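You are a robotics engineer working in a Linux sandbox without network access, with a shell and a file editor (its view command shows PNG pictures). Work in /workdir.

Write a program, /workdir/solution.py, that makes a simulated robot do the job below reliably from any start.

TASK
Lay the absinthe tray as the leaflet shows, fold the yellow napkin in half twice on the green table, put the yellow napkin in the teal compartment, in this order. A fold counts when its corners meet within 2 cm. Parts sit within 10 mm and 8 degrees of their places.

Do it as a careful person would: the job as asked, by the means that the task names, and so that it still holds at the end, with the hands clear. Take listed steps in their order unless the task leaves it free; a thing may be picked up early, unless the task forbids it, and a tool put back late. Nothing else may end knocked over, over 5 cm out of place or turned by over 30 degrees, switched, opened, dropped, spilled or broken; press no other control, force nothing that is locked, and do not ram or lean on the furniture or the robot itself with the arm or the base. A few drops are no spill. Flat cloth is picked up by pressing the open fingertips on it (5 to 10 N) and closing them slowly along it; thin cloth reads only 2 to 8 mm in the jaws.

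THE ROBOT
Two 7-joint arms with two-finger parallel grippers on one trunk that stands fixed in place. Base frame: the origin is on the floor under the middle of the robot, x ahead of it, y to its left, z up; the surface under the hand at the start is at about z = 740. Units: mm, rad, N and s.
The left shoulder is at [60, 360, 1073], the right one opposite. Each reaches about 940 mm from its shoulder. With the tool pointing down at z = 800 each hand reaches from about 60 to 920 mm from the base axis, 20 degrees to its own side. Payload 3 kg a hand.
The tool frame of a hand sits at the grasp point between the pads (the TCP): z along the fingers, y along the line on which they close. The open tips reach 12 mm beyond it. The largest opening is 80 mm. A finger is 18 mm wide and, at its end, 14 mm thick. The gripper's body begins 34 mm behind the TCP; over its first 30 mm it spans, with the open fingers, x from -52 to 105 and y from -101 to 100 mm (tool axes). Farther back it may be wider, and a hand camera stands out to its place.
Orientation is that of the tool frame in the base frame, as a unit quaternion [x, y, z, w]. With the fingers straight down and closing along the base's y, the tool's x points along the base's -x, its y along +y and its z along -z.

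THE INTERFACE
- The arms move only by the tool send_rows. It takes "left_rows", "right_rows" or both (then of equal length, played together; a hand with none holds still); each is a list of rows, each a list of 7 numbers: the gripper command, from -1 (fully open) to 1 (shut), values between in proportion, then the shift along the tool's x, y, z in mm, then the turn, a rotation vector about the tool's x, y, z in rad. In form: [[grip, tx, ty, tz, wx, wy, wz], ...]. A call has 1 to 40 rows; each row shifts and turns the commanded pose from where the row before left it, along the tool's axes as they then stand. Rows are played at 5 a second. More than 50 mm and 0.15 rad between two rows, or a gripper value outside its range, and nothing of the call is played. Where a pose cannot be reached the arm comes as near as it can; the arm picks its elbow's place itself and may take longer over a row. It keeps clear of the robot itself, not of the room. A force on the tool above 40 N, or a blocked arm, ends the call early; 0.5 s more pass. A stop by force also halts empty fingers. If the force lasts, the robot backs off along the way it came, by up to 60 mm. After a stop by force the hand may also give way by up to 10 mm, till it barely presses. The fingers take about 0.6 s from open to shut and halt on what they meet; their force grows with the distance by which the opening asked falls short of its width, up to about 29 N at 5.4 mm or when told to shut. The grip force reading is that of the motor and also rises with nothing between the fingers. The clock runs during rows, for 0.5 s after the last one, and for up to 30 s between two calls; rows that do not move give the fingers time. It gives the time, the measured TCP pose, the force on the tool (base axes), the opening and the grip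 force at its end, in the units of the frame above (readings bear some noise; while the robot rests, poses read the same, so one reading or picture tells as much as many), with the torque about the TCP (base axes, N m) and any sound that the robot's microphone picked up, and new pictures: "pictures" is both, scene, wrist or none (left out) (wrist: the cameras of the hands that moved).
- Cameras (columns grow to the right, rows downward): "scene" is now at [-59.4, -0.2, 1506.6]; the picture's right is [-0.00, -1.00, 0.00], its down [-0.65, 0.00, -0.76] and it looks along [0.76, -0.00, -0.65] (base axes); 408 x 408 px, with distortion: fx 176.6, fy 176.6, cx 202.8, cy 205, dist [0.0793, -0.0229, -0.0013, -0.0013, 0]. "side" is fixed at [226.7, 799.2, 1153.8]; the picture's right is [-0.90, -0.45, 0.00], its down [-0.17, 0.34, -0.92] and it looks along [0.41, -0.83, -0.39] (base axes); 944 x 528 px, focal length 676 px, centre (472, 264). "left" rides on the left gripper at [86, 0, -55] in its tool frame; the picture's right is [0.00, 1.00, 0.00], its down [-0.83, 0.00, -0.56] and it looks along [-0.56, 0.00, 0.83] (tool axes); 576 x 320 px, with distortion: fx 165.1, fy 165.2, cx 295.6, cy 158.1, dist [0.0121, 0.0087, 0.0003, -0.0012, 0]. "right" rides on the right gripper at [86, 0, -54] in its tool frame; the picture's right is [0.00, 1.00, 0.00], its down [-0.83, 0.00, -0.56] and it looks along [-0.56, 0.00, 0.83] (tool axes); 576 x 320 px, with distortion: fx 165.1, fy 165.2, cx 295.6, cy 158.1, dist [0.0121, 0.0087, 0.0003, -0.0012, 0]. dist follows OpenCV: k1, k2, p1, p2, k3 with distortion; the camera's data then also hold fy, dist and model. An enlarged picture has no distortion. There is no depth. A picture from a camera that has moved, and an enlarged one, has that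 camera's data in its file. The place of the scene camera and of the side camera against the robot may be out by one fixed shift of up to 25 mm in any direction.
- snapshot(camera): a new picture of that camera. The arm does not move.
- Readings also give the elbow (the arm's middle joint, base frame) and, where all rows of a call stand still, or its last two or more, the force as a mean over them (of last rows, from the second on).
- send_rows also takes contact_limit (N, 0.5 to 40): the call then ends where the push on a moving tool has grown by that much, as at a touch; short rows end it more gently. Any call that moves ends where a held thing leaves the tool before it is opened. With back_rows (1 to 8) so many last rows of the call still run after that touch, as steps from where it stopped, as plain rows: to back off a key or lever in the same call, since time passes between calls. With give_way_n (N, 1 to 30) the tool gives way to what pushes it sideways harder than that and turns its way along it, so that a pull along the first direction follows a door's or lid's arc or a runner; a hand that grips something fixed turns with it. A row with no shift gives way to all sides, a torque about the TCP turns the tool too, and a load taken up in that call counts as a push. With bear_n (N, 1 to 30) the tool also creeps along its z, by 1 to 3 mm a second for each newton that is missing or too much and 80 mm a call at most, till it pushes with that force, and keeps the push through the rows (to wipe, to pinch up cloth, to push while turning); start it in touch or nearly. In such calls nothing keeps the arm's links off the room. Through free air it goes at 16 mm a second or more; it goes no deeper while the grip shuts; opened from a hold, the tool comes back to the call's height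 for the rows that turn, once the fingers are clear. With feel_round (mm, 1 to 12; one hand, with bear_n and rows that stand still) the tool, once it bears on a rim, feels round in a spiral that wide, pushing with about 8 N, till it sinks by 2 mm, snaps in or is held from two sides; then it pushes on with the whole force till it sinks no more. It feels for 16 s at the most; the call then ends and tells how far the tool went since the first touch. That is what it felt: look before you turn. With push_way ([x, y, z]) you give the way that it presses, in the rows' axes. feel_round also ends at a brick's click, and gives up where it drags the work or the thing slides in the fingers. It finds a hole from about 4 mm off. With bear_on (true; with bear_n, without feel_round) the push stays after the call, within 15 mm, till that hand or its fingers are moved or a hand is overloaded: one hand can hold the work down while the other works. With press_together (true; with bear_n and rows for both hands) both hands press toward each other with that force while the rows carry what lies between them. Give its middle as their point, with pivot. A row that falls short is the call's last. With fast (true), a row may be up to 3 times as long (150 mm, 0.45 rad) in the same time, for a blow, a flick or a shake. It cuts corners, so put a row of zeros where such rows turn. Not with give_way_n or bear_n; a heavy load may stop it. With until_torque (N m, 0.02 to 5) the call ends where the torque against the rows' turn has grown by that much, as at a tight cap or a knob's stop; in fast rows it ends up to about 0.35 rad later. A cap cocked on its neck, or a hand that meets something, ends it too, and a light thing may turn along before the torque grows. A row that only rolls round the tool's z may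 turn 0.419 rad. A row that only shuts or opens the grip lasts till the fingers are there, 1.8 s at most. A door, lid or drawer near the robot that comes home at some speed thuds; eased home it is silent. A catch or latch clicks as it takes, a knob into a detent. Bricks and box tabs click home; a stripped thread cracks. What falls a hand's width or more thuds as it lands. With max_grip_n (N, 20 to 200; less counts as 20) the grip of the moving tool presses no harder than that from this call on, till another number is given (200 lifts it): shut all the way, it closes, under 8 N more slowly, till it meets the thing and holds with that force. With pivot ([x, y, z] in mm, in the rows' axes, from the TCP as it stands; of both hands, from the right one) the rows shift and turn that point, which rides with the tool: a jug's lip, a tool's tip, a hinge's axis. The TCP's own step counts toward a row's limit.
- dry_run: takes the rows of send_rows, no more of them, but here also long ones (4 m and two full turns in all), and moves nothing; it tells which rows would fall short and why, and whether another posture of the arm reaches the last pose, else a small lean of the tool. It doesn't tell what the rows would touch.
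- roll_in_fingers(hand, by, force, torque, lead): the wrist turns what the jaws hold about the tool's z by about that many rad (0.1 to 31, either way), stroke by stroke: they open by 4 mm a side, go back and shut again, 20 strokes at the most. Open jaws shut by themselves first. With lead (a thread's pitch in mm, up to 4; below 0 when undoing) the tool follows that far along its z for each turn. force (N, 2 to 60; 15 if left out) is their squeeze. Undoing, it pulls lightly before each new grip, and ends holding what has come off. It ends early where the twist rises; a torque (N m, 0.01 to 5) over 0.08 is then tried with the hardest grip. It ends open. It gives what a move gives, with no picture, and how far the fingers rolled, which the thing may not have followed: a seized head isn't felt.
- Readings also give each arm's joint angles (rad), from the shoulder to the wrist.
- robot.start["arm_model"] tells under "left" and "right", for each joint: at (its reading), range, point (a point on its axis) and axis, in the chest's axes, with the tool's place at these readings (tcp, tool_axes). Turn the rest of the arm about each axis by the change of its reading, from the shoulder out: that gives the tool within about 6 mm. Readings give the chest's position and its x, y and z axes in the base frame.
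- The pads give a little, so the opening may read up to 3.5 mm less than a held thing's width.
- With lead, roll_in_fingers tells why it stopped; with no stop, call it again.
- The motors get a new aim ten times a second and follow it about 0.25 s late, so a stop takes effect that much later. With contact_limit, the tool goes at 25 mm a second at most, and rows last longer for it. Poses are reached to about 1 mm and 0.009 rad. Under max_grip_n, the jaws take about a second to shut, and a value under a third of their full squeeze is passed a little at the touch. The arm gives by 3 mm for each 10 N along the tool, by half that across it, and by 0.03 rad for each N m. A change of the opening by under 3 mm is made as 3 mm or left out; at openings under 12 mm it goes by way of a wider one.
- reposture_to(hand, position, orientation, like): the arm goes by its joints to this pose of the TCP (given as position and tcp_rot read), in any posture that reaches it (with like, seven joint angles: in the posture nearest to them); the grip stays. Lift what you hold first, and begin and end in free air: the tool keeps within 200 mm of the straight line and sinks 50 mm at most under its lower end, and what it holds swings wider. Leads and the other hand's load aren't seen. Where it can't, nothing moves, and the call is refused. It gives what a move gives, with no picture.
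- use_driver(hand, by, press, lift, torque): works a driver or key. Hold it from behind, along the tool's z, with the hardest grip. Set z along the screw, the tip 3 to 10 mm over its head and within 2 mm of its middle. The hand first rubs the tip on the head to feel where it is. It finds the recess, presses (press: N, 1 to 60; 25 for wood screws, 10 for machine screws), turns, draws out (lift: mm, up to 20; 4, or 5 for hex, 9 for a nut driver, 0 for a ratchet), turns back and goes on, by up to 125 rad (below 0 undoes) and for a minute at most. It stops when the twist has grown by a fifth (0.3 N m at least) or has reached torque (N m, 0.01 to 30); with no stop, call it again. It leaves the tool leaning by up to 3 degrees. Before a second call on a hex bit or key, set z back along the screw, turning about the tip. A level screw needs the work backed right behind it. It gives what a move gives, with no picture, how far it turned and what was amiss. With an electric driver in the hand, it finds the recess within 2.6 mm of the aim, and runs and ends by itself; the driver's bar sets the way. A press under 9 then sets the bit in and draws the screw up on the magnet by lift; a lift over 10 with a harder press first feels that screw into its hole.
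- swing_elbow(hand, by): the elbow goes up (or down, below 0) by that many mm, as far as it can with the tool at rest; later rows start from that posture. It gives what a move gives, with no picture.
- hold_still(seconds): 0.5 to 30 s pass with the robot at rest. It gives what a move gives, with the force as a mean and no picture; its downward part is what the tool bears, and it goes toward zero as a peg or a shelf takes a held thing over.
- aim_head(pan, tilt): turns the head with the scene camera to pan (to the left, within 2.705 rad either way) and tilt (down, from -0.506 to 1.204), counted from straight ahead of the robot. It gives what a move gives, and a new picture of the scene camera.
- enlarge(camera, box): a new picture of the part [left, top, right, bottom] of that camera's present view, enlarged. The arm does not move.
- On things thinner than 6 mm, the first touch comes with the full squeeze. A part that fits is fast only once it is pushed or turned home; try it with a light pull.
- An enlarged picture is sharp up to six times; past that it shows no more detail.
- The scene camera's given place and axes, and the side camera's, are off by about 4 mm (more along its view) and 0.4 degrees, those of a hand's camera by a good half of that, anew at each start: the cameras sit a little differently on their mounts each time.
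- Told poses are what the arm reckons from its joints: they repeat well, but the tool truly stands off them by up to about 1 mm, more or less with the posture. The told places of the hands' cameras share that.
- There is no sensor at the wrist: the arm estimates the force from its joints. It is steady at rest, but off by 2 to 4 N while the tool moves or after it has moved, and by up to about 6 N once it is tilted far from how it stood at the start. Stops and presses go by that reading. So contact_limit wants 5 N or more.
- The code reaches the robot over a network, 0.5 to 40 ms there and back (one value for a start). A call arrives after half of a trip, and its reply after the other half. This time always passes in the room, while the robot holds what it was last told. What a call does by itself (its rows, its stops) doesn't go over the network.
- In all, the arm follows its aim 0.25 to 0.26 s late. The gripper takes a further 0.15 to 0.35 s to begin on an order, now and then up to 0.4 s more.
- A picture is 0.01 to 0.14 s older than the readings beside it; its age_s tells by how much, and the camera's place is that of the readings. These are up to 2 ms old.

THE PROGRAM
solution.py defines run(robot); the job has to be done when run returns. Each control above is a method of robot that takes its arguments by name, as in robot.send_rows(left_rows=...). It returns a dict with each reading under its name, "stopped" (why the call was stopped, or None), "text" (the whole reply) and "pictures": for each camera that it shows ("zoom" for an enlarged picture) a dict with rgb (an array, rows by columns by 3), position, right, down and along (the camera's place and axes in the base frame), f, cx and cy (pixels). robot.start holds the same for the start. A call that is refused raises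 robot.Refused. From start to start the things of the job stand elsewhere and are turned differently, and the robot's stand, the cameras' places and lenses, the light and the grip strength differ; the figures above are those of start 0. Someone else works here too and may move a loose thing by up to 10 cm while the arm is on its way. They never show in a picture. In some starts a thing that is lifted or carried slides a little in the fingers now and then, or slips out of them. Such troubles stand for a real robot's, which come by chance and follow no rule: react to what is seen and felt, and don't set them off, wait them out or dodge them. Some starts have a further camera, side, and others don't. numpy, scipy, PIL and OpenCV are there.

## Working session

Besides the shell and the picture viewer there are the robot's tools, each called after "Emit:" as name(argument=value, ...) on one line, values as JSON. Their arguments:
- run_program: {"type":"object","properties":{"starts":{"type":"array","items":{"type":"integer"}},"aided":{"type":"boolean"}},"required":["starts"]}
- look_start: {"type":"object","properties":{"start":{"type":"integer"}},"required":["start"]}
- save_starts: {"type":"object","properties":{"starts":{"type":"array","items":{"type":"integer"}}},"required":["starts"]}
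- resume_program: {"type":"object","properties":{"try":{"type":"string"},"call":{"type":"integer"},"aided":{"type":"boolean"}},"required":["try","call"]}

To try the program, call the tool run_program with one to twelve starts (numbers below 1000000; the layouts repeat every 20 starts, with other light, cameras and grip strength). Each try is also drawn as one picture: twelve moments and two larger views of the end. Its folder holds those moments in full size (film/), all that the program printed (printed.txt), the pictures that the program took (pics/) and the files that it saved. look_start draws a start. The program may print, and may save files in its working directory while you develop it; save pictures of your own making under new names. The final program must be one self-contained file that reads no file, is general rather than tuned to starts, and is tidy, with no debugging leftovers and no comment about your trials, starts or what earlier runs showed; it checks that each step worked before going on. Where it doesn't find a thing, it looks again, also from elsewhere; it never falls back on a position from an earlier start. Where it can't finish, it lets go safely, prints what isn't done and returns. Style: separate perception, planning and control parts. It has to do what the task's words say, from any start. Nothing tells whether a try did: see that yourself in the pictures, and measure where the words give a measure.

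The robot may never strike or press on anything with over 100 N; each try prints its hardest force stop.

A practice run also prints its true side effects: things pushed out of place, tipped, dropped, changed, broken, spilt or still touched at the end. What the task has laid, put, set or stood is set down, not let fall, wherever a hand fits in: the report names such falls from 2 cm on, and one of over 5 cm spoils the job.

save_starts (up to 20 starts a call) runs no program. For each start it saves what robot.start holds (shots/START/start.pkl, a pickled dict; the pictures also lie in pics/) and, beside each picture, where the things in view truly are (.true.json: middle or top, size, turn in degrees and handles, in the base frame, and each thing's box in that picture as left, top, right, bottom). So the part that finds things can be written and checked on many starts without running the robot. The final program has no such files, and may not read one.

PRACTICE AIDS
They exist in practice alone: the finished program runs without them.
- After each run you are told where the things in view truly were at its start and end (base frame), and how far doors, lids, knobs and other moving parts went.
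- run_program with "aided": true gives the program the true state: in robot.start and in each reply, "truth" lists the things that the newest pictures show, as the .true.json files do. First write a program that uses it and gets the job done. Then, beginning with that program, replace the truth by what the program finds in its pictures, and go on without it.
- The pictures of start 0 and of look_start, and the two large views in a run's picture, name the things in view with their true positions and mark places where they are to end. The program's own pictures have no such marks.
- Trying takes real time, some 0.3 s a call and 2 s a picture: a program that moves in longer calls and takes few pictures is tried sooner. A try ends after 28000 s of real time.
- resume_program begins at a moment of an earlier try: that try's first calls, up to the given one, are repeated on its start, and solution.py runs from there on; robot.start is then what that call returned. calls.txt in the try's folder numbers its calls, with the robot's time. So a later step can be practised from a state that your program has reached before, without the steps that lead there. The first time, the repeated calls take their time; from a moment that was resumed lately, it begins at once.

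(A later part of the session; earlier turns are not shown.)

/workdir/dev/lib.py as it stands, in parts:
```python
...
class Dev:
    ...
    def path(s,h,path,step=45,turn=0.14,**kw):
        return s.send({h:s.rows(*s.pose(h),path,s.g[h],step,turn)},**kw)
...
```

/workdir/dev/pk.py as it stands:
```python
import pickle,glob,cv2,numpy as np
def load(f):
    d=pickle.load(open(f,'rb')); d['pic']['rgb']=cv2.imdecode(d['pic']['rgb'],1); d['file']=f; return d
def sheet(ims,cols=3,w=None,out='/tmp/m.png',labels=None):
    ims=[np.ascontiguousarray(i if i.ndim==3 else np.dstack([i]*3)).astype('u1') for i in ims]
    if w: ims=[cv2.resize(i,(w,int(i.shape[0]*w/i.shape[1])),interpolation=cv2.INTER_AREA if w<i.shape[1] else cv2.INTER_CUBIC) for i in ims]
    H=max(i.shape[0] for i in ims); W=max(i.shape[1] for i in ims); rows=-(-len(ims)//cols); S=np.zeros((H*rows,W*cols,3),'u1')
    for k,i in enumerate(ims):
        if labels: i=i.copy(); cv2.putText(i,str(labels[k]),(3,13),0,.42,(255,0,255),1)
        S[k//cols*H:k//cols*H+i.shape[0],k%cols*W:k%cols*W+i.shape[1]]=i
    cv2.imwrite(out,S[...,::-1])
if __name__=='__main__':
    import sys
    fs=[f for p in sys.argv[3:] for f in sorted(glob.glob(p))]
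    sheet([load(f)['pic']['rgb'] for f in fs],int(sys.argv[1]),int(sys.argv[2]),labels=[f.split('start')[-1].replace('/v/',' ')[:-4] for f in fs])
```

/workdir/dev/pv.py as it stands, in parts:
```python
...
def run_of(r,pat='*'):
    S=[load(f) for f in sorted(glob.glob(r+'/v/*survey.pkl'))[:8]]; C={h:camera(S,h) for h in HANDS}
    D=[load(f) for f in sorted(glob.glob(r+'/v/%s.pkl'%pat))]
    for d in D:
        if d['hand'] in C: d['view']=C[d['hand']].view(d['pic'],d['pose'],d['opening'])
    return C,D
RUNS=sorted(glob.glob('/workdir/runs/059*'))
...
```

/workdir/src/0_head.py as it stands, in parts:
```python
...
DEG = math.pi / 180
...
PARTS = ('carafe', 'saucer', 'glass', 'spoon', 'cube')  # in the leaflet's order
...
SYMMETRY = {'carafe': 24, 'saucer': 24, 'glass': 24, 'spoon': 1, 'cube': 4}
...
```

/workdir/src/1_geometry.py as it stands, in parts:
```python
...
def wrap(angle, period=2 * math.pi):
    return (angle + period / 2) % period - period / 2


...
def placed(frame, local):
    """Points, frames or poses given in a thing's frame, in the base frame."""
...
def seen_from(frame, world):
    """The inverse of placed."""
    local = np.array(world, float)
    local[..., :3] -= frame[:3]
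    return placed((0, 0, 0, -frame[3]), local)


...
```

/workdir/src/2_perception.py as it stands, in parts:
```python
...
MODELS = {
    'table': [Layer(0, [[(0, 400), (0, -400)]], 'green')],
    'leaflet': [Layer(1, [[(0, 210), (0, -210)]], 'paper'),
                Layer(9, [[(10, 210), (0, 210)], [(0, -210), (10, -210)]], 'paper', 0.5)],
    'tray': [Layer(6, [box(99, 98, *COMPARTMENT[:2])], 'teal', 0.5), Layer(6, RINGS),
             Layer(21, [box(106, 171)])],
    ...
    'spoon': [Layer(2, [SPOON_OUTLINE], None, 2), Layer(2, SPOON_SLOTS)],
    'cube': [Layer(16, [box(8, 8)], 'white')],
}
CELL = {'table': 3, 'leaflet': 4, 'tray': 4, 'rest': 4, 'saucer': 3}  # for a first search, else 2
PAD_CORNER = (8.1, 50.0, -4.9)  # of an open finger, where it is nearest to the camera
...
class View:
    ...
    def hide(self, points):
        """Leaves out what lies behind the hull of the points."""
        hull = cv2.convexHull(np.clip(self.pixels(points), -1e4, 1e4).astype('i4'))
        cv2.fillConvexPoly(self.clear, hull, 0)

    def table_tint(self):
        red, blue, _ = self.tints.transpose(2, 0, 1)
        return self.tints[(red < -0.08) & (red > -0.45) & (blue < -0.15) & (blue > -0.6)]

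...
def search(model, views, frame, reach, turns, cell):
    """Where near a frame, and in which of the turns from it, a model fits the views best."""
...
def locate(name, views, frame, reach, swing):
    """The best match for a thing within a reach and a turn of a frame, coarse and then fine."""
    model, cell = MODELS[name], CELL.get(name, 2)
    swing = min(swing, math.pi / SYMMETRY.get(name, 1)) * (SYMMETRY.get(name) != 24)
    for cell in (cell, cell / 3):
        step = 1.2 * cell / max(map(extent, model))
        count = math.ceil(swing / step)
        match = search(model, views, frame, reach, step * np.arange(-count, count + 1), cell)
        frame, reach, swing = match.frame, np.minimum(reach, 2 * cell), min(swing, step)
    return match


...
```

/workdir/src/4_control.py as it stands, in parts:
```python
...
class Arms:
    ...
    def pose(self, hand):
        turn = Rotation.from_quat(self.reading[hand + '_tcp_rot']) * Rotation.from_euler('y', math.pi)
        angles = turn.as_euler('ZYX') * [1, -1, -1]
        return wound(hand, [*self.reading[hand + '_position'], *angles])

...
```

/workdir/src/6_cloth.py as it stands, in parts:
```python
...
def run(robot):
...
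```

View /tmp/m.png

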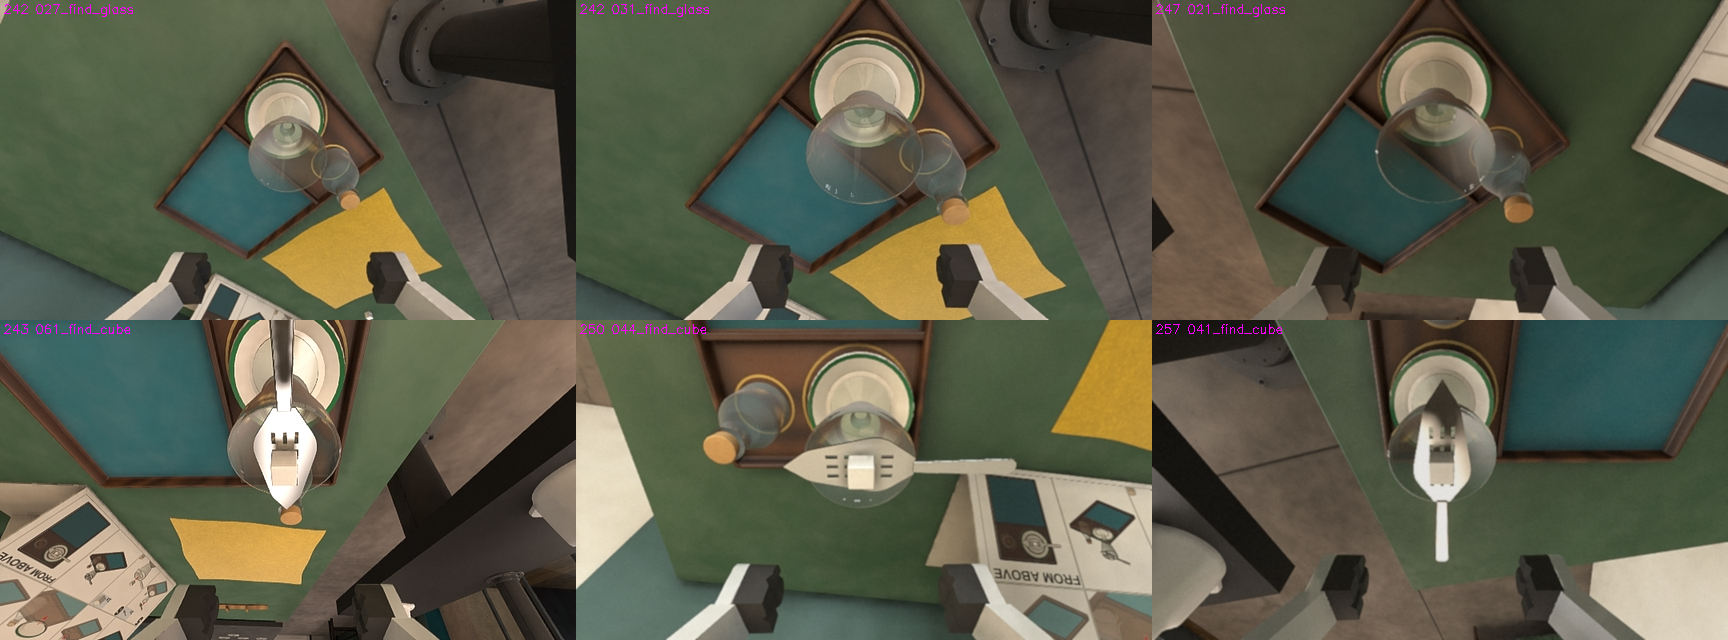

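```bash
cd /workdir && cat > dev/t_held.py <<'E'
import sys; sys.path[:0]=['/workdir/dev']
from pv import *
def carried(pose,held):
    yaw=pose[3]-held[3]; return np.array([*pose[:3]-placed((0,0,0,yaw),held[:3]),yaw])
for n in PARTS:
  for r in RUNS:
    C,D=run_of(r,'*hover_'+n)
    for d in D:
        G=carried(d['pose'],d['grasp']); T=d['truth'][n]; F=[*G[:3],d['pose'][3]]; raw=[t for t in d['raw'] if t['name'].endswith(n)][0]
        m=locate(n,[d['view']],G,25 if n=='spoon' else 10,.1); s='%s %s slide %s tilt %s seen %s fit %.2f'%(n,d['file'][23:32],seen_from(F,T[:3]).round(1),raw['tilt'],seen_from(F,m.frame[:3])[:2].round(1),m.fit)
        if d['final']:
            for u in dict(carafe=['tray'],saucer=['tray'],glass=['saucer'],spoon=['glass'],cube=['spoon'])[n]:
                m=locate(u,[d['view']],d['truth'][u]+[2,-3,0,.01],12,.05); s+='  | %s %s %.1f fit %.2f'%(u,(m.frame-d['truth'][u])[:2].round(1),(m.frame-d['truth'][u])[3]/DEG,m.fit)
        print(s)
E
python3 dev/t_held.py
```

```text
carafe 241/v/009 slide [ 0.1  0.3 -0.9] tilt 0 seen [-1.8  0.1] fit 0.29
carafe 241/v/014 slide [-0.5  0.9  0.7] tilt 1 seen [ 1.3 -0.2] fit 0.39  | tray [0.8 0. ] -0.4 fit 0.64
carafe 242/v/009 slide [-3.3 -2.1 -7.1] tilt 2 seen [ 5.4 -8.7] fit 0.09  | tray [ 2. -2.] 0.1 fit 0.63
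carafe 243/v/009 slide [ 1.1 -0.6  1.4] tilt 0 seen [-13.8   0.3] fit 0.20  | tray [ 2.5 -0.1] 0.1 fit 0.60
carafe 245/v/009 slide [-0.1 -0.1 -0.8] tilt 0 seen [-1.4  0.1] fit 0.40
carafe 245/v/014 slide [-0.6  1.  -0.3] tilt 1 seen [0.  0.1] fit 0.41  | tray [-1.  -0.7] -0.9 fit 0.47
carafe 246/v/009 slide [-0.2  1.4 -1.2] tilt 0 seen [-2.  0.] fit 0.31  | tray [ 0.7 -1.6] -0.5 fit 0.59
carafe 247/v/009 slide [-1.8 -1.  -3.3] tilt 1 seen [-2.8 -0.4] fit 0.14  | tray [-1.3  0.4] -0.2 fit 0.35
carafe 249/v/009 slide [ 1.3  0.3 -0.8] tilt 2 seen [-1.1 -0.1] fit 0.39  | tray [1.5 0.6] -0.2 fit 0.60
carafe 250/v/009 slide [-0.6 -0.1 -0.5] tilt 1 seen [-0.3 -0.1] fit 0.52  | tray [-0.4 -2. ] 0.4 fit 0.52
carafe 251/v/009 slide [ 0.5 -0.1  0.3] tilt 1 seen [ 4.7 -0. ] fit 0.43
carafe 251/v/014 slide [-0.3  0.4  0.6] tilt 1 seen [1.7 0.6] fit 0.13  | tray [2.3 0.9] -0.7 fit 0.35
carafe 252/v/015 slide [ 1.4  0.4 -0.7] tilt 0 seen [0.4 0.2] fit 0.34  | tray [-0.3 -2.4] -0.7 fit 0.48
carafe 257/v/009 slide [ 0.1 -0.2  0.3] tilt 0 seen [ 1.3 -0. ] fit 0.50  | tray [ 1.8 -2.5] -0.5 fit 0.57
carafe 259/v/009 slide [-0.2 -0.2 -0.8] tilt 0 seen [-0.9 -0.1] fit 0.41
carafe 259/v/014 slide [-0.7  0.1 -0.1] tilt 0 seen [-0.3 -0.1] fit 0.48  | tray [-0.4  0.2] -0.5 fit 0.50
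saucer 241/v/043 slide [  0.6   0.7 -10.2] tilt 15 seen [0.9 0.2] fit 0.15  | tray [2.6 0.6] -0.7 fit 0.38
saucer 242/v/014 slide [  1.8   1.4 -11.2] tilt 16 seen [-7.9  9. ] fit 0.22  | tray [-1.4  0. ] 0.5 fit 0.50
saucer 243/v/020 slide [-0.1  0.7 -2.8] tilt 14 seen [ 2.2 -4.1] fit 0.14  | tray [-0.2  0.1] 0.6 fit 0.37
saucer 245/v/019 slide [-0.1  0.1 -1.2] tilt 13 seen [  2.4 -20. ] fit 0.23  | tray [-2.2  0.3] -0.8 fit 0.30
saucer 246/v/014 slide [ 0.1  2.  -1.9] tilt 15 seen [-2.   3.6] fit 0.16  | tray [-0.   0.6] -0.0 fit 0.37
saucer 247/v/014 slide [ 0.1  1.2 -8.7] tilt 16 seen [-7.   9.7] fit 0.18  | tray [-2.6  1.6] 0.3 fit 0.29
saucer 249/v/014 slide [ 1.1  1.  -7.2] tilt 16 seen [ -1.9 -18. ] fit 0.22  | tray [ 4.7 -1.9] -1.2 fit 0.34
saucer 250/v/022 slide [ 0.4  1.  -8.9] tilt 16 seen [  0.1 -17.5] fit 0.27  | tray [-0.1 -1.8] 0.4 fit 0.33
saucer 251/v/025 slide [ 0.4  0.4 -2.2] tilt 15 seen [-4.   4.7] fit 0.23  | tray [ 0.2 -0.7] 0.1 fit 0.36
saucer 257/v/014 slide [-0.4 -0.  -8.7] tilt 16 seen [-7.8  9.1] fit 0.16  | tray [0.7 3.1] 1.3 fit 0.45
saucer 259/v/035 slide [ -0.9   0.1 -10.6] tilt 16 seen [-6.2  8.7] fit 0.20  | tray [-2.9 -1.1] -0.3 fit 0.34
glass 241/v/048 slide [ 1.4  0.5 -0.1] tilt 0 seen [0.4 0.3] fit 0.17  | saucer [-1.  -0.1] 0.6 fit 0.83
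glass 242/v/029 slide [-0.7 -0.1 -0.7] tilt 0 seen [-0.4  0.2] fit 0.29  | saucer [ 0.  -0.7] 0.6 fit 0.75
glass 243/v/033 slide [ 0.8 -1.4  0.1] tilt 1 seen [ 1.  -1.9] fit 0.14  | saucer [0.9 0. ] 0.6 fit 0.85
glass 245/v/024 slide [ 0.1 -0.2 -0.6] tilt 0 seen [-1.5 -0.4] fit 0.18  | saucer [ 0.2 -0. ] 0.6 fit 0.73
glass 247/v/019 slide [-0.6 -0.1  0.7] tilt 0 seen [-1.2 -0.6] fit 0.20  | saucer [-0.   0.7] 0.6 fit 0.72
glass 250/v/027 slide [ 0.3  0.2 -0.4] tilt 0 seen [0.  0.4] fit 0.24
glass 250/v/032 slide [-1.1 -0.5 -1.3] tilt 1 seen [-2.  -1.4] fit 0.27  | saucer [ 0.8 -0.2] 0.6 fit 0.73
glass 251/v/030 slide [-0.1  0.2  0. ] tilt 0 seen [0.6 0.7] fit 0.24
glass 251/v/035 slide [ 0.7 -0.2  0.1] tilt 0 seen [ 0.1 -0.3] fit 0.24  | saucer [ 0.4 -0.4] 0.6 fit 0.73
glass 257/v/019 slide [ 0.3 -1.  -0.5] tilt 0 seen [ 0.1 -0.8] fit 0.22  | saucer [ 0.3 -0.5] 0.6 fit 0.70
glass 259/v/040 slide [-0.3  0.5  0.4] tilt 0 seen [-1.   0.6] fit 0.12  | saucer [-0.8  1.6] 0.6 fit 0.77
spoon 241/v/053 slide [-0.4  0.4  3.2] tilt 0 seen [19.   1.5] fit 0.32
spoon 241/v/058 slide [-0.9  0.9 -1.7] tilt 0 seen [-1.6  0.1] fit 0.44  | glass [ 1.2 -0.1] 0.6 fit 0.14
spoon 242/v/042 slide [  1.2   0.1 -18. ] tilt 8 seen [-3.  -0.7] fit 0.34  | glass [-0.8 10.3] 0.6 fit 0.15
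spoon 243/v/054 slide [-0.2 -0.3 -1. ] tilt 0 seen [-0.2  0. ] fit 0.48  | glass [ 0.5 -0.6] 0.6 fit 0.17
spoon 245/v/029 slide [-0.1  0.2  0.3] tilt 0 seen [-0.3  0.2] fit 0.44  | glass [-7.8  8.8] 0.6 fit 0.11
spoon 247/v/024 slide [-1.7 -0.7 -9.3] tilt 4 seen [-27.6  -5.7] fit 0.20  | glass [0.7 2.3] 0.6 fit 0.11
spoon 250/v/037 slide [ 1.1 -0.   0. ] tilt 0 seen [-0.5  0.2] fit 0.41  | glass [ 1.  -0.3] 0.6 fit 0.17
spoon 251/v/040 slide [-0.4  0.5  0.2] tilt 2 seen [0.6 0.5] fit 0.55
spoon 251/v/045 slide [  1.   -0.1 -12.1] tilt 5 seen [-1.1  0.6] fit 0.37  | glass [0.3 0.2] 0.6 fit 0.18
spoon 257/v/024 slide [-0.  -0.8  3.1] tilt 0 seen [9.  0.2] fit 0.36
spoon 257/v/029 slide [21.3  0.3 -3.2] tilt 4 seen [20.9  0.3] fit 0.41  | glass [0.7 0. ] 0.6 fit 0.20
spoon 257/v/034 slide [ 0.8 -0.4  0.2] tilt 0 seen [-33.5  18.6] fit 0.15  | glass [-0.1 -0.6] 0.6 fit 0.20
spoon 259/v/045 slide [-0.8  0.1  0.3] tilt 0 seen [-34.2  16.2] fit 0.14  | glass [-1.8  0.5] 0.6 fit 0.18
cube 241/v/063 slide [-0.  -0.1 -0.2] tilt 0 seen [-2.2  4.2] fit 0.11
cube 241/v/068 slide [ 0.2 -0.  -0.7] tilt 0 seen [-2.8  4.3] fit 0.16  | spoon [-0.1 -0.5] -0.2 fit 0.47
cube 242/v/047 slide [-0.2 -0.3 -1.1] tilt 0 seen [-1.5  4.2] fit 0.14  | spoon [0.9 0.3] 0.2 fit 0.53
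cube 243/v/059 slide [-0.1 -0.4 -0.9] tilt 0 seen [-2.9 -4.1] fit 0.24  | spoon [ 0.2 -0.1] 0.2 fit 0.64
cube 245/v/034 slide [-0.8 -0.3  0.1] tilt 0 seen [-9.5  2.8] fit 0.23  | spoon [0.1 0.5] -0.2 fit 0.42
cube 247/v/029 slide [0.1 1.1 0.4] tilt 1 seen [-1.7 -4.1] fit 0.16  | spoon [0.  0.2] 0.7 fit 0.73
cube 250/v/042 slide [1.1 1.4 1.1] tilt 0 seen [ 1.8 -2.7] fit 0.30  | spoon [ 1.  -1.8] -0.2 fit 0.70
cube 251/v/050 slide [0.4 0.  0.1] tilt 0 seen [-6.  -3.3] fit 0.26  | spoon [-0.2 -0.4] -0.2 fit 0.42
cube 257/v/039 slide [0.1 0.  0.1] tilt 0 seen [ 5.  -4.4] fit 0.15  | spoon [-0.3  0.1] -0.2 fit 0.51
cube 259/v/050 slide [-0.5  0.3 -0.6] tilt 0 seen [-16.4   4.2] fit 0.11  | spoon [-0.2  0.2] 0.1 fit 0.53
```

```bash
cd /workdir && sed -i "s/    'cube': \[Layer(16, \[box(8, 8)\], 'white')\],/    'cube': [Layer(16, [box(8, 8)], 'white'), Layer(16, [box(8, 8)]), Layer(0, [box(8, 8)])],/" src/2_perception.py && cat > dev/t_surv.py <<'E'
import sys; sys.path[:0]=['/workdir/dev']
from pv import *
out={}
for r in RUNS:
    C,D=run_of(r,'*survey')
    for k in range(0,len(D),6):
        V=[d['view'] for d in D[k:k+6]]; T=D[k+5]['truth']
        for n in sys.argv[1:] or MODELS:
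            if n not in T: print('no truth',n,r); continue
            z=758 if n=='spoon' else 740
            if abs(T[n][2]-z)>3: continue
            t=time.time(); g=np.array([600,0,z,0.]); reach=(400,640) if n!='table' else (400,0)
            m=locate(n,V,g,reach,dict(table=0,leaflet=.25).get(n,4)); t=time.time()-t
            e=(m.frame-T[n])[:2]*[1,n!='table']; ey=wrap(m.frame[3]-T[n][3],2*math.pi/SYMMETRY.get(n,2 if n=='rest' else 1))/DEG*(SYMMETRY.get(n,1)<24)
            keep=[v.clear.copy() for v in V]; L=np.concatenate([np.c_[np.concatenate(l.lines)*1.15+o,np.full(len(np.concatenate(l.lines)),l.z)] for l in MODELS[n] for o in (-6,6)])
            for v in V: v.hide(placed(T[n],L))
            f=locate(n,V,g,reach,dict(table=0,leaflet=.25).get(n,4))
            for v,c in zip(V,keep): v.clear=c
            out.setdefault(n,[]).append((m.fit,f.fit,*e,ey,t,r[-3:]+'/%d'%k,f.frame[:2].round()))
for n,O in out.items():
    A=np.array([o[:6] for o in O]); ok=np.hypot(A[:,2],A[:,3])<8
    print(n,len(O),'fit min %.2f med %.2f false max %.2f ratio %.2f'%(A[ok,0].min(),np.median(A[ok,0]),A[:,1].max(),(A[ok,1]/A[ok,0]).max()),O[A[:,1].argmax()][6:],'err',A[ok,2:5].mean(0),'sd',A[ok,2:5].std(0),'max',abs(A[ok,2:5]).max(0),'t %.2f'%A[:,5].mean())
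    for o,k in zip(O,ok):
        if not k: print('    BAD',np.array(o[:6]),o[6])
E
(python3 dev/t_surv.py table leaflet tray rest carafe > /tmp/a.txt 2>&1 & python3 dev/t_surv.py saucer glass spoon cube >/tmp/b.txt 2>&1; wait); cat /tmp/a.txt /tmp/b.txt
```

```text
Still running in the background as job /tmp/bash_jobs.1000/4c8d46ef4b49 (pid 12934).
```

```bash
cat /tmp/a.txt /tmp/b.txt; ps aux | grep t_surv | head; ls /workdir/runs/059*/v/*survey* | wc -l
```

```text
agent    13066  0.0  0.0   4320  2688 ?        S    19:43   0:00 grep t_surv
402
```

```bash
cat /tmp/a.txt /tmp/b.txt; kill -- -$(cat /tmp/bash_jobs.1000/4c8d46ef4b49/pid); cd /workdir; python3 - <<'E'
import sys; sys.path[:0]=['/workdir/dev']
from pv import *
import cProfile,pstats
C,D=run_of(RUNS[0],'00?_survey'); V=[d['view'] for d in D]
for n in MODELS:
    t=time.time(); m=locate(n,V,np.array([600,0,758 if n=='spoon' else 740,0.]),(400,640) if n!='table' else (400,0),dict(table=0,leaflet=.25).get(n,4)); print(n,time.time()-t,m,D[-1]['truth'][n])
cProfile.run("locate('glass',V,np.array([600,0,740,0.]),(400,640),4);locate('spoon',V,np.array([600,0,758,0.]),(400,640),4)",'/tmp/p'); pstats.Stats('/tmp/p').sort_stats('tottime').print_stats(8)
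E
```

```text
table 0.5157420635223389 Match(fit=0.6203961372375488, frame=array([313.98,   0.  , 740.  ,   0.  ])) [320.   0. 740.   0.]
leaflet 0.8584713935852051 Match(fit=0.7566301226615906, frame=array([ 717.37, -122.07,  740.  ,   -0.05])) [ 714.63 -122.95  740.     -0.05]
tray 5.973070859909058 Match(fit=0.8557384014129639, frame=array([ 505.71, -366.58,  740.  ,   -2.93])) [ 505.   -369.    740.     -2.93]
rest 1.7702481746673584 Match(fit=0.7838853597640991, frame=array([481.65, 407.79, 740.  ,   2.9 ])) [482.   408.   740.    -0.24]
carafe 0.38633275032043457 Match(fit=0.5603225827217102, frame=array([698.34, 450.64, 740.  ,   0.  ])) [699.   450.   740.    -2.16]
saucer 0.38579440116882324 Match(fit=0.9298722743988037, frame=array([469.49, 253.43, 740.  ,   0.  ])) [469.   252.   740.    -2.02]
glass 0.6443538665771484 Match(fit=0.49278250336647034, frame=array([431.27, 258.06, 740.  ,   0.  ])) [608.   263.   740.    -2.65]
spoon 11.023876667022705 Match(fit=0.752936065196991, frame=array([463.35, 413.13, 758.  ,  -0.24])) [464.   412.   758.    -0.24]
cube 0.8225903511047363 Match(fit=0.6608350276947021, frame=array([713.04, 240.9 , 740.  ,   0.95])) [714.  240.  740.    2.5]
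Sat Dec 26 19:54:17 2026    /tmp/p

         21797 function calls in 11.647 seconds

   Ordered by: internal time
   List reduced from 135 to 8 due to restriction <8>

   ncalls  tottime  percall  cumtime  percall filename:lineno(function)
      420   10.669    0.025   10.669    0.025 {matchTemplate}
      216    0.189    0.001    0.189    0.001 {built-in method numpy._core._multiarray_umath.c_einsum}
        4    0.188    0.047   11.646    2.911 2_perception:158(search)
       72    0.135    0.002    0.720    0.010 2_perception:110(evidence)
      144    0.114    0.001    0.114    0.001 {warpPerspective}
      144    0.101    0.001    0.101    0.001 {GaussianBlur}
      144    0.050    0.000    0.050    0.000 {Sobel}
```

```bash
cd /workdir && python3 - <<'E'
p='src/2_perception.py'; s=open(p).read()
s=s.replace("CELL = {'table': 3, 'leaflet': 4, 'tray': 4, 'rest': 4, 'saucer': 3}  # for a first search, else 2","CELL = {'table': 3, 'leaflet': 5, 'tray': 6, 'rest': 5, 'saucer': 3, 'spoon': 3}  # else 2 mm")
s=s.replace('''    def table_tint(self):''','''    def cross_out(self, model, frame):
        """Leaves out the edges of a thing that has been found, lest they pass for another's."""
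        for layer in model:
            for line in layer.lines:
                pixels = self.pixels(placed(frame, [(x, y, layer.z) for x, y in line]))
                cv2.polylines(self.clear, [np.clip(pixels, -1e4, 1e4).astype('i4')], False, 0, 5)

    def table_tint(self):''')
s=s.replace('''    for cell in (cell, cell / 3):''','''    for cell in (cell, cell / 4):''')
open(p,'w').write(s)
E
cat > dev/t_surv.py <<'E'
import sys; sys.path[:0]=['/workdir/dev']
from pv import *
out={}
for r in RUNS[int(sys.argv[1])::2]:
    C,D=run_of(r,'*survey')
    for k in sorted({0,len(D)-6}):
        V=[d['view'] for d in D[k:k+6]]; T=D[k+5]['truth']
        for n in 'leaflet tray rest saucer carafe spoon cube glass'.split():
            if n not in T: print('no truth',n,r); continue
            z=758 if n=='spoon' else 740
            if abs(T[n][2]-z)<3:
              t=time.time(); g=np.array([600,0,z,0.]); reach=(400,640) if n!='table' else (400,0)
              m=locate(n,V,g,reach,dict(table=0,leaflet=.25).get(n,4)); t=time.time()-t
            else: m=locate(n,V,T[n]+[3,-3,0,.03],14,.2); t=0; g=np.array([600,0,z,0.])
            e=(m.frame-T[n])[:2]*[1,n!='table']; ey=wrap(m.frame[3]-T[n][3],2*math.pi/SYMMETRY.get(n,2 if n=='rest' else 1))/DEG*(SYMMETRY.get(n,1)<24)
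            for v in V: v.cross_out(MODELS[n],T[n])
            f=locate(n,V,g,reach,dict(table=0,leaflet=.25).get(n,4))
            out.setdefault(n+' laid'*(t==0),[]).append((m.fit,f.fit,*e,ey,t,r[-3:]+'/%d'%k,f.frame[:2].round()))
pickle.dump(out,open('/tmp/o%s.pkl'%sys.argv[1],'wb'))
E
cat > dev/t_surv2.py <<'E'
import pickle,numpy as np; np.set_printoptions(precision=2,suppress=True,linewidth=200)
a,b=[pickle.load(open('/tmp/o%d.pkl'%i,'rb')) for i in (0,1)]
for n in {**a,**b}:
    O=a.get(n,[])+b.get(n,[])
    A=np.array([o[:6] for o in O]); ok=np.hypot(A[:,2],A[:,3])<8
    print(n,len(O),'fit min %.2f med %.2f false max %.2f ratio %.2f'%(A[ok,0].min(),np.median(A[ok,0]),A[:,1].max(),(A[ok,1]/A[ok,0]).max()),O[A[:,1].argmax()][6:],'err',A[ok,2:5].mean(0),'sd',A[ok,2:5].std(0),'max',abs(A[ok,2:5]).max(0),'t %.2f'%A[:,5].mean())
    for o,k in zip(O,ok):
        if not k: print('    BAD',np.array(o[:6]),o[6])
E
(python3 dev/t_surv.py 0 & python3 dev/t_surv.py 1; wait); python3 dev/t_surv2.py
```

```text
leaflet 24 fit min 0.58 med 0.78 false max 0.64 ratio 0.98 ('257/0', array([897., 186.])) err [ 1.73 -0.64  0.15] sd [1.18 1.58 0.39] max [3.6  3.53 0.83] t 0.86
tray 24 fit min 0.63 med 0.78 false max 0.40 ratio 0.48 ('250/0', array([ 541., -526.])) err [ 0.09  0.37 -0.04] sd [1.6  0.99 0.42] max [4.5  2.03 0.78] t 2.55
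    BAD [  0.27   0.27 -58.39 391.76  45.31   2.79] 252/66
rest 24 fit min 0.50 med 0.83 false max 0.45 ratio 0.58 ('250/0', array([499., 333.])) err [-0.18 -0.72  0.2 ] sd [1.02 1.41 0.35] max [2.33 4.22 0.89] t 0.77
saucer 16 fit min 0.69 med 0.89 false max 0.25 ratio 0.27 ('247/0', array([638., 308.])) err [0.29 0.63 0.  ] sd [0.94 0.86 0.  ] max [2.53 2.28 0.  ] t 0.39
carafe 12 fit min 0.39 med 0.61 false max 0.23 ratio 0.36 ('252/0', array([447., 101.])) err [-0.42 -0.08  0.  ] sd [0.84 1.39 0.  ] max [1.68 3.17 0.  ] t 0.38
spoon 18 fit min 0.67 med 0.70 false max 0.54 ratio 0.73 ('257/0', array([395., 543.])) err [-0.28  0.99  0.04] sd [0.57 0.55 0.38] max [1.22 1.77 0.57] t 3.71
    BAD [   0.36    0.36  317.05 -749.71  179.63    4.16] 241/0
    BAD [   0.36    0.36  319.53 -743.38 -176.68    3.66] 241/18
    BAD [   0.36    0.36  276.27 -197.29 -176.91    3.71] 243/0
    BAD [   0.36    0.36 -247.93   68.35   93.95    3.62] 246/0
    BAD [   0.35    0.35  317.37 -524.23 -132.28    3.59] 246/60
    BAD [   0.44    0.44  302.45 -690.56 -179.89    3.74] 249/60
    BAD [   0.5     0.5  -234.18 -809.38  -87.07    3.71] 251/0
    BAD [   0.46    0.46 -236.82 -824.47  -80.43    3.73] 251/6
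    BAD [   0.54    0.54 -311.29   36.73  -68.26    3.73] 257/0
    BAD [   0.51    0.51 -209.51   14.69   87.6     4.11] 242/0
    BAD [   0.43    0.43 -210.95   74.02   84.1     3.83] 245/0
    BAD [   0.45    0.45  333.68 -269.83   23.08    3.55] 247/0
    BAD [   0.41    0.41  457.97 -639.11 -173.49    3.56] 259/0
cube 20 fit min 0.35 med 0.58 false max 0.34 ratio 0.67 ('243/24', array([ 353., -387.])) err [ 0.07 -0.05 -0.1 ] sd [1.11 1.05 1.83] max [2.64 2.44 6.69] t 0.81
glass 18 fit min 0.30 med 0.38 false max 0.21 ratio 0.58 ('247/0', array([424., 223.])) err [0.26 0.55 0.  ] sd [1.01 1.12 0.  ] max [3.23 2.35 0.  ] t 0.72
carafe laid 12 fit min 0.33 med 0.49 false max 0.23 ratio 0.54 ('252/66', array([458., -65.])) err [-0.36 -0.42  0.  ] sd [1.41 1.13 0.  ] max [3.43 2.33 0.  ] t 0.00
    BAD [  0.08   0.14 -11.03   5.33   0.     0.  ] 251/6
    BAD [  0.     0.23 -11.25 -17.25   0.     0.  ] 252/66
saucer laid 8 fit min 0.36 med 0.47 false max 0.26 ratio 0.64 ('242/12', array([512., 153.])) err [-1.15 -0.99  0.  ] sd [2.65 1.48 0.  ] max [6.22 4.75 0.  ] t 0.00
spoon laid 6 fit min 0.43 med 0.53 false max 0.51 ratio 1.03 ('242/12', array([392., 561.])) err [ 0.09 -0.03 -0.01] sd [0.75 0.81 0.38] max [1.64 1.61 0.6 ] t 0.00
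glass laid 6 fit min 0.29 med 0.35 false max 0.18 ratio 0.58 ('247/12', array([ 977., -121.])) err [-0.22 -0.56  0.  ] sd [0.95 0.49 0.  ] max [1.65 1.14 0.  ] t 0.00
cube laid 4 fit min 0.07 med 0.13 false max 0.28 ratio 4.03 ('259/30', array([ 398., -404.])) err [  0.83   3.24 -11.88] sd [ 0.45  2.51 10.51] max [ 1.28  5.75 22.38] t 0.00
    BAD [  0.08   0.26   6.07 -18.41 -18.61   0.  ] 257/24
    BAD [  0.05   0.18  -1.11  14.79 -15.55   0.  ] 245/12
```

```bash
cd /workdir && cat > dev/t_sp.py <<'E'
import sys; sys.path[:0]=['/workdir/dev']
from pv import *
import pv
COLOURS['steel']=((0.25,0.15,0.4),(0.3,0.22,2.5))
VAR={'a':([Layer(2,[SPOON_OUTLINE],'steel',1),Layer(2,SPOON_SLOTS,None,.5)],3),'b':([Layer(2,[SPOON_OUTLINE],'steel',1),Layer(2,SPOON_SLOTS,None,.5)],2),'c':([Layer(2,[SPOON_OUTLINE],'steel',1)],3)}
out={}
for r in RUNS[int(sys.argv[1])::2]:
    C,D=run_of(r,'00?_survey'); V=[d['view'] for d in D]; T=D[-1]['truth']
    for n in 'leaflet tray rest saucer carafe'.split():
        for v in V: v.cross_out(MODELS[n],T[n])
    keep=[v.clear.copy() for v in V]; s=r[-3:]
    for k,(M,c) in VAR.items():
        MODELS['spoon']=M; CELL['spoon']=c
        for v,q in zip(V,keep): v.clear=q.copy()
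        step=1.2*c/75; m=search(M,V,T['spoon']+[1,1,0,.02],10,step*np.arange(-2,3),c); m2=locate('spoon',V,T['spoon']+[1,1,0,.02],10,.1)
        for v in V: v.cross_out(M,T['spoon'])
        f=search(M,V,np.array([T['table'][0]+350,0,758,0]),(340,620),np.arange(0,6.28,step),c); f2=locate('spoon',V,f.frame,5,.1)
        s+=' | %s true %.2f %.2f false %.2f %.2f'%(k,m.fit,m2.fit,f.fit,f2.fit)
    print(s,flush=True)
E
(python3 dev/t_sp.py 0 & python3 dev/t_sp.py 1; wait)
```

```text
241 | a true 0.55 0.58 false 0.40 0.29 | b true 0.52 0.59 false 0.35 0.29 | c true 0.62 0.62 false 0.40 0.31
242 | a true 0.53 0.54 false 0.37 0.31 | b true 0.50 0.54 false 0.36 0.30 | c true 0.60 0.59 false 0.35 0.29
245 | a true 0.55 0.62 false 0.42 0.28 | b true 0.57 0.63 false 0.36 0.28 | c true 0.62 0.69 false 0.45 0.32
243 | a true 0.51 0.60 false 0.37 0.28 | b true 0.55 0.60 false 0.33 0.24 | c true 0.58 0.68 false 0.38 0.28
247 | a true 0.52 0.61 false 0.43 0.34 | b true 0.55 0.61 false 0.40 0.33 | c true 0.58 0.67 false 0.40 0.32
246 | a true 0.51 0.60 false 0.34 0.25 | b true 0.54 0.60 false 0.32 0.26 | c true 0.58 0.64 false 0.38 0.31
250 | a true 0.64 0.68 false 0.40 0.29 | b true 0.61 0.68 false 0.34 0.28 | c true 0.72 0.76 false 0.41 0.31
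249 | a true 0.62 0.74 false 0.44 0.33 | b true 0.66 0.75 false 0.39 0.33 | c true 0.69 0.81 false 0.46 0.37
252 | a true 0.59 0.71 false 0.34 0.29 | b true 0.63 0.72 false 0.32 0.29 | c true 0.64 0.76 false 0.33 0.28
251 | a true 0.62 0.69 false 0.44 0.35 | b true 0.61 0.70 false 0.40 0.35 | c true 0.72 0.77 false 0.46 0.39
257 | a true 0.52 0.53 false 0.34 0.26 | b true 0.48 0.54 false 0.32 0.28 | c true 0.60 0.60 false 0.36 0.28
259 | a true 0.53 0.62 false 0.47 0.35 | b true 0.57 0.64 false 0.41 0.35 | c true 0.60 0.67 false 0.48 0.38
```

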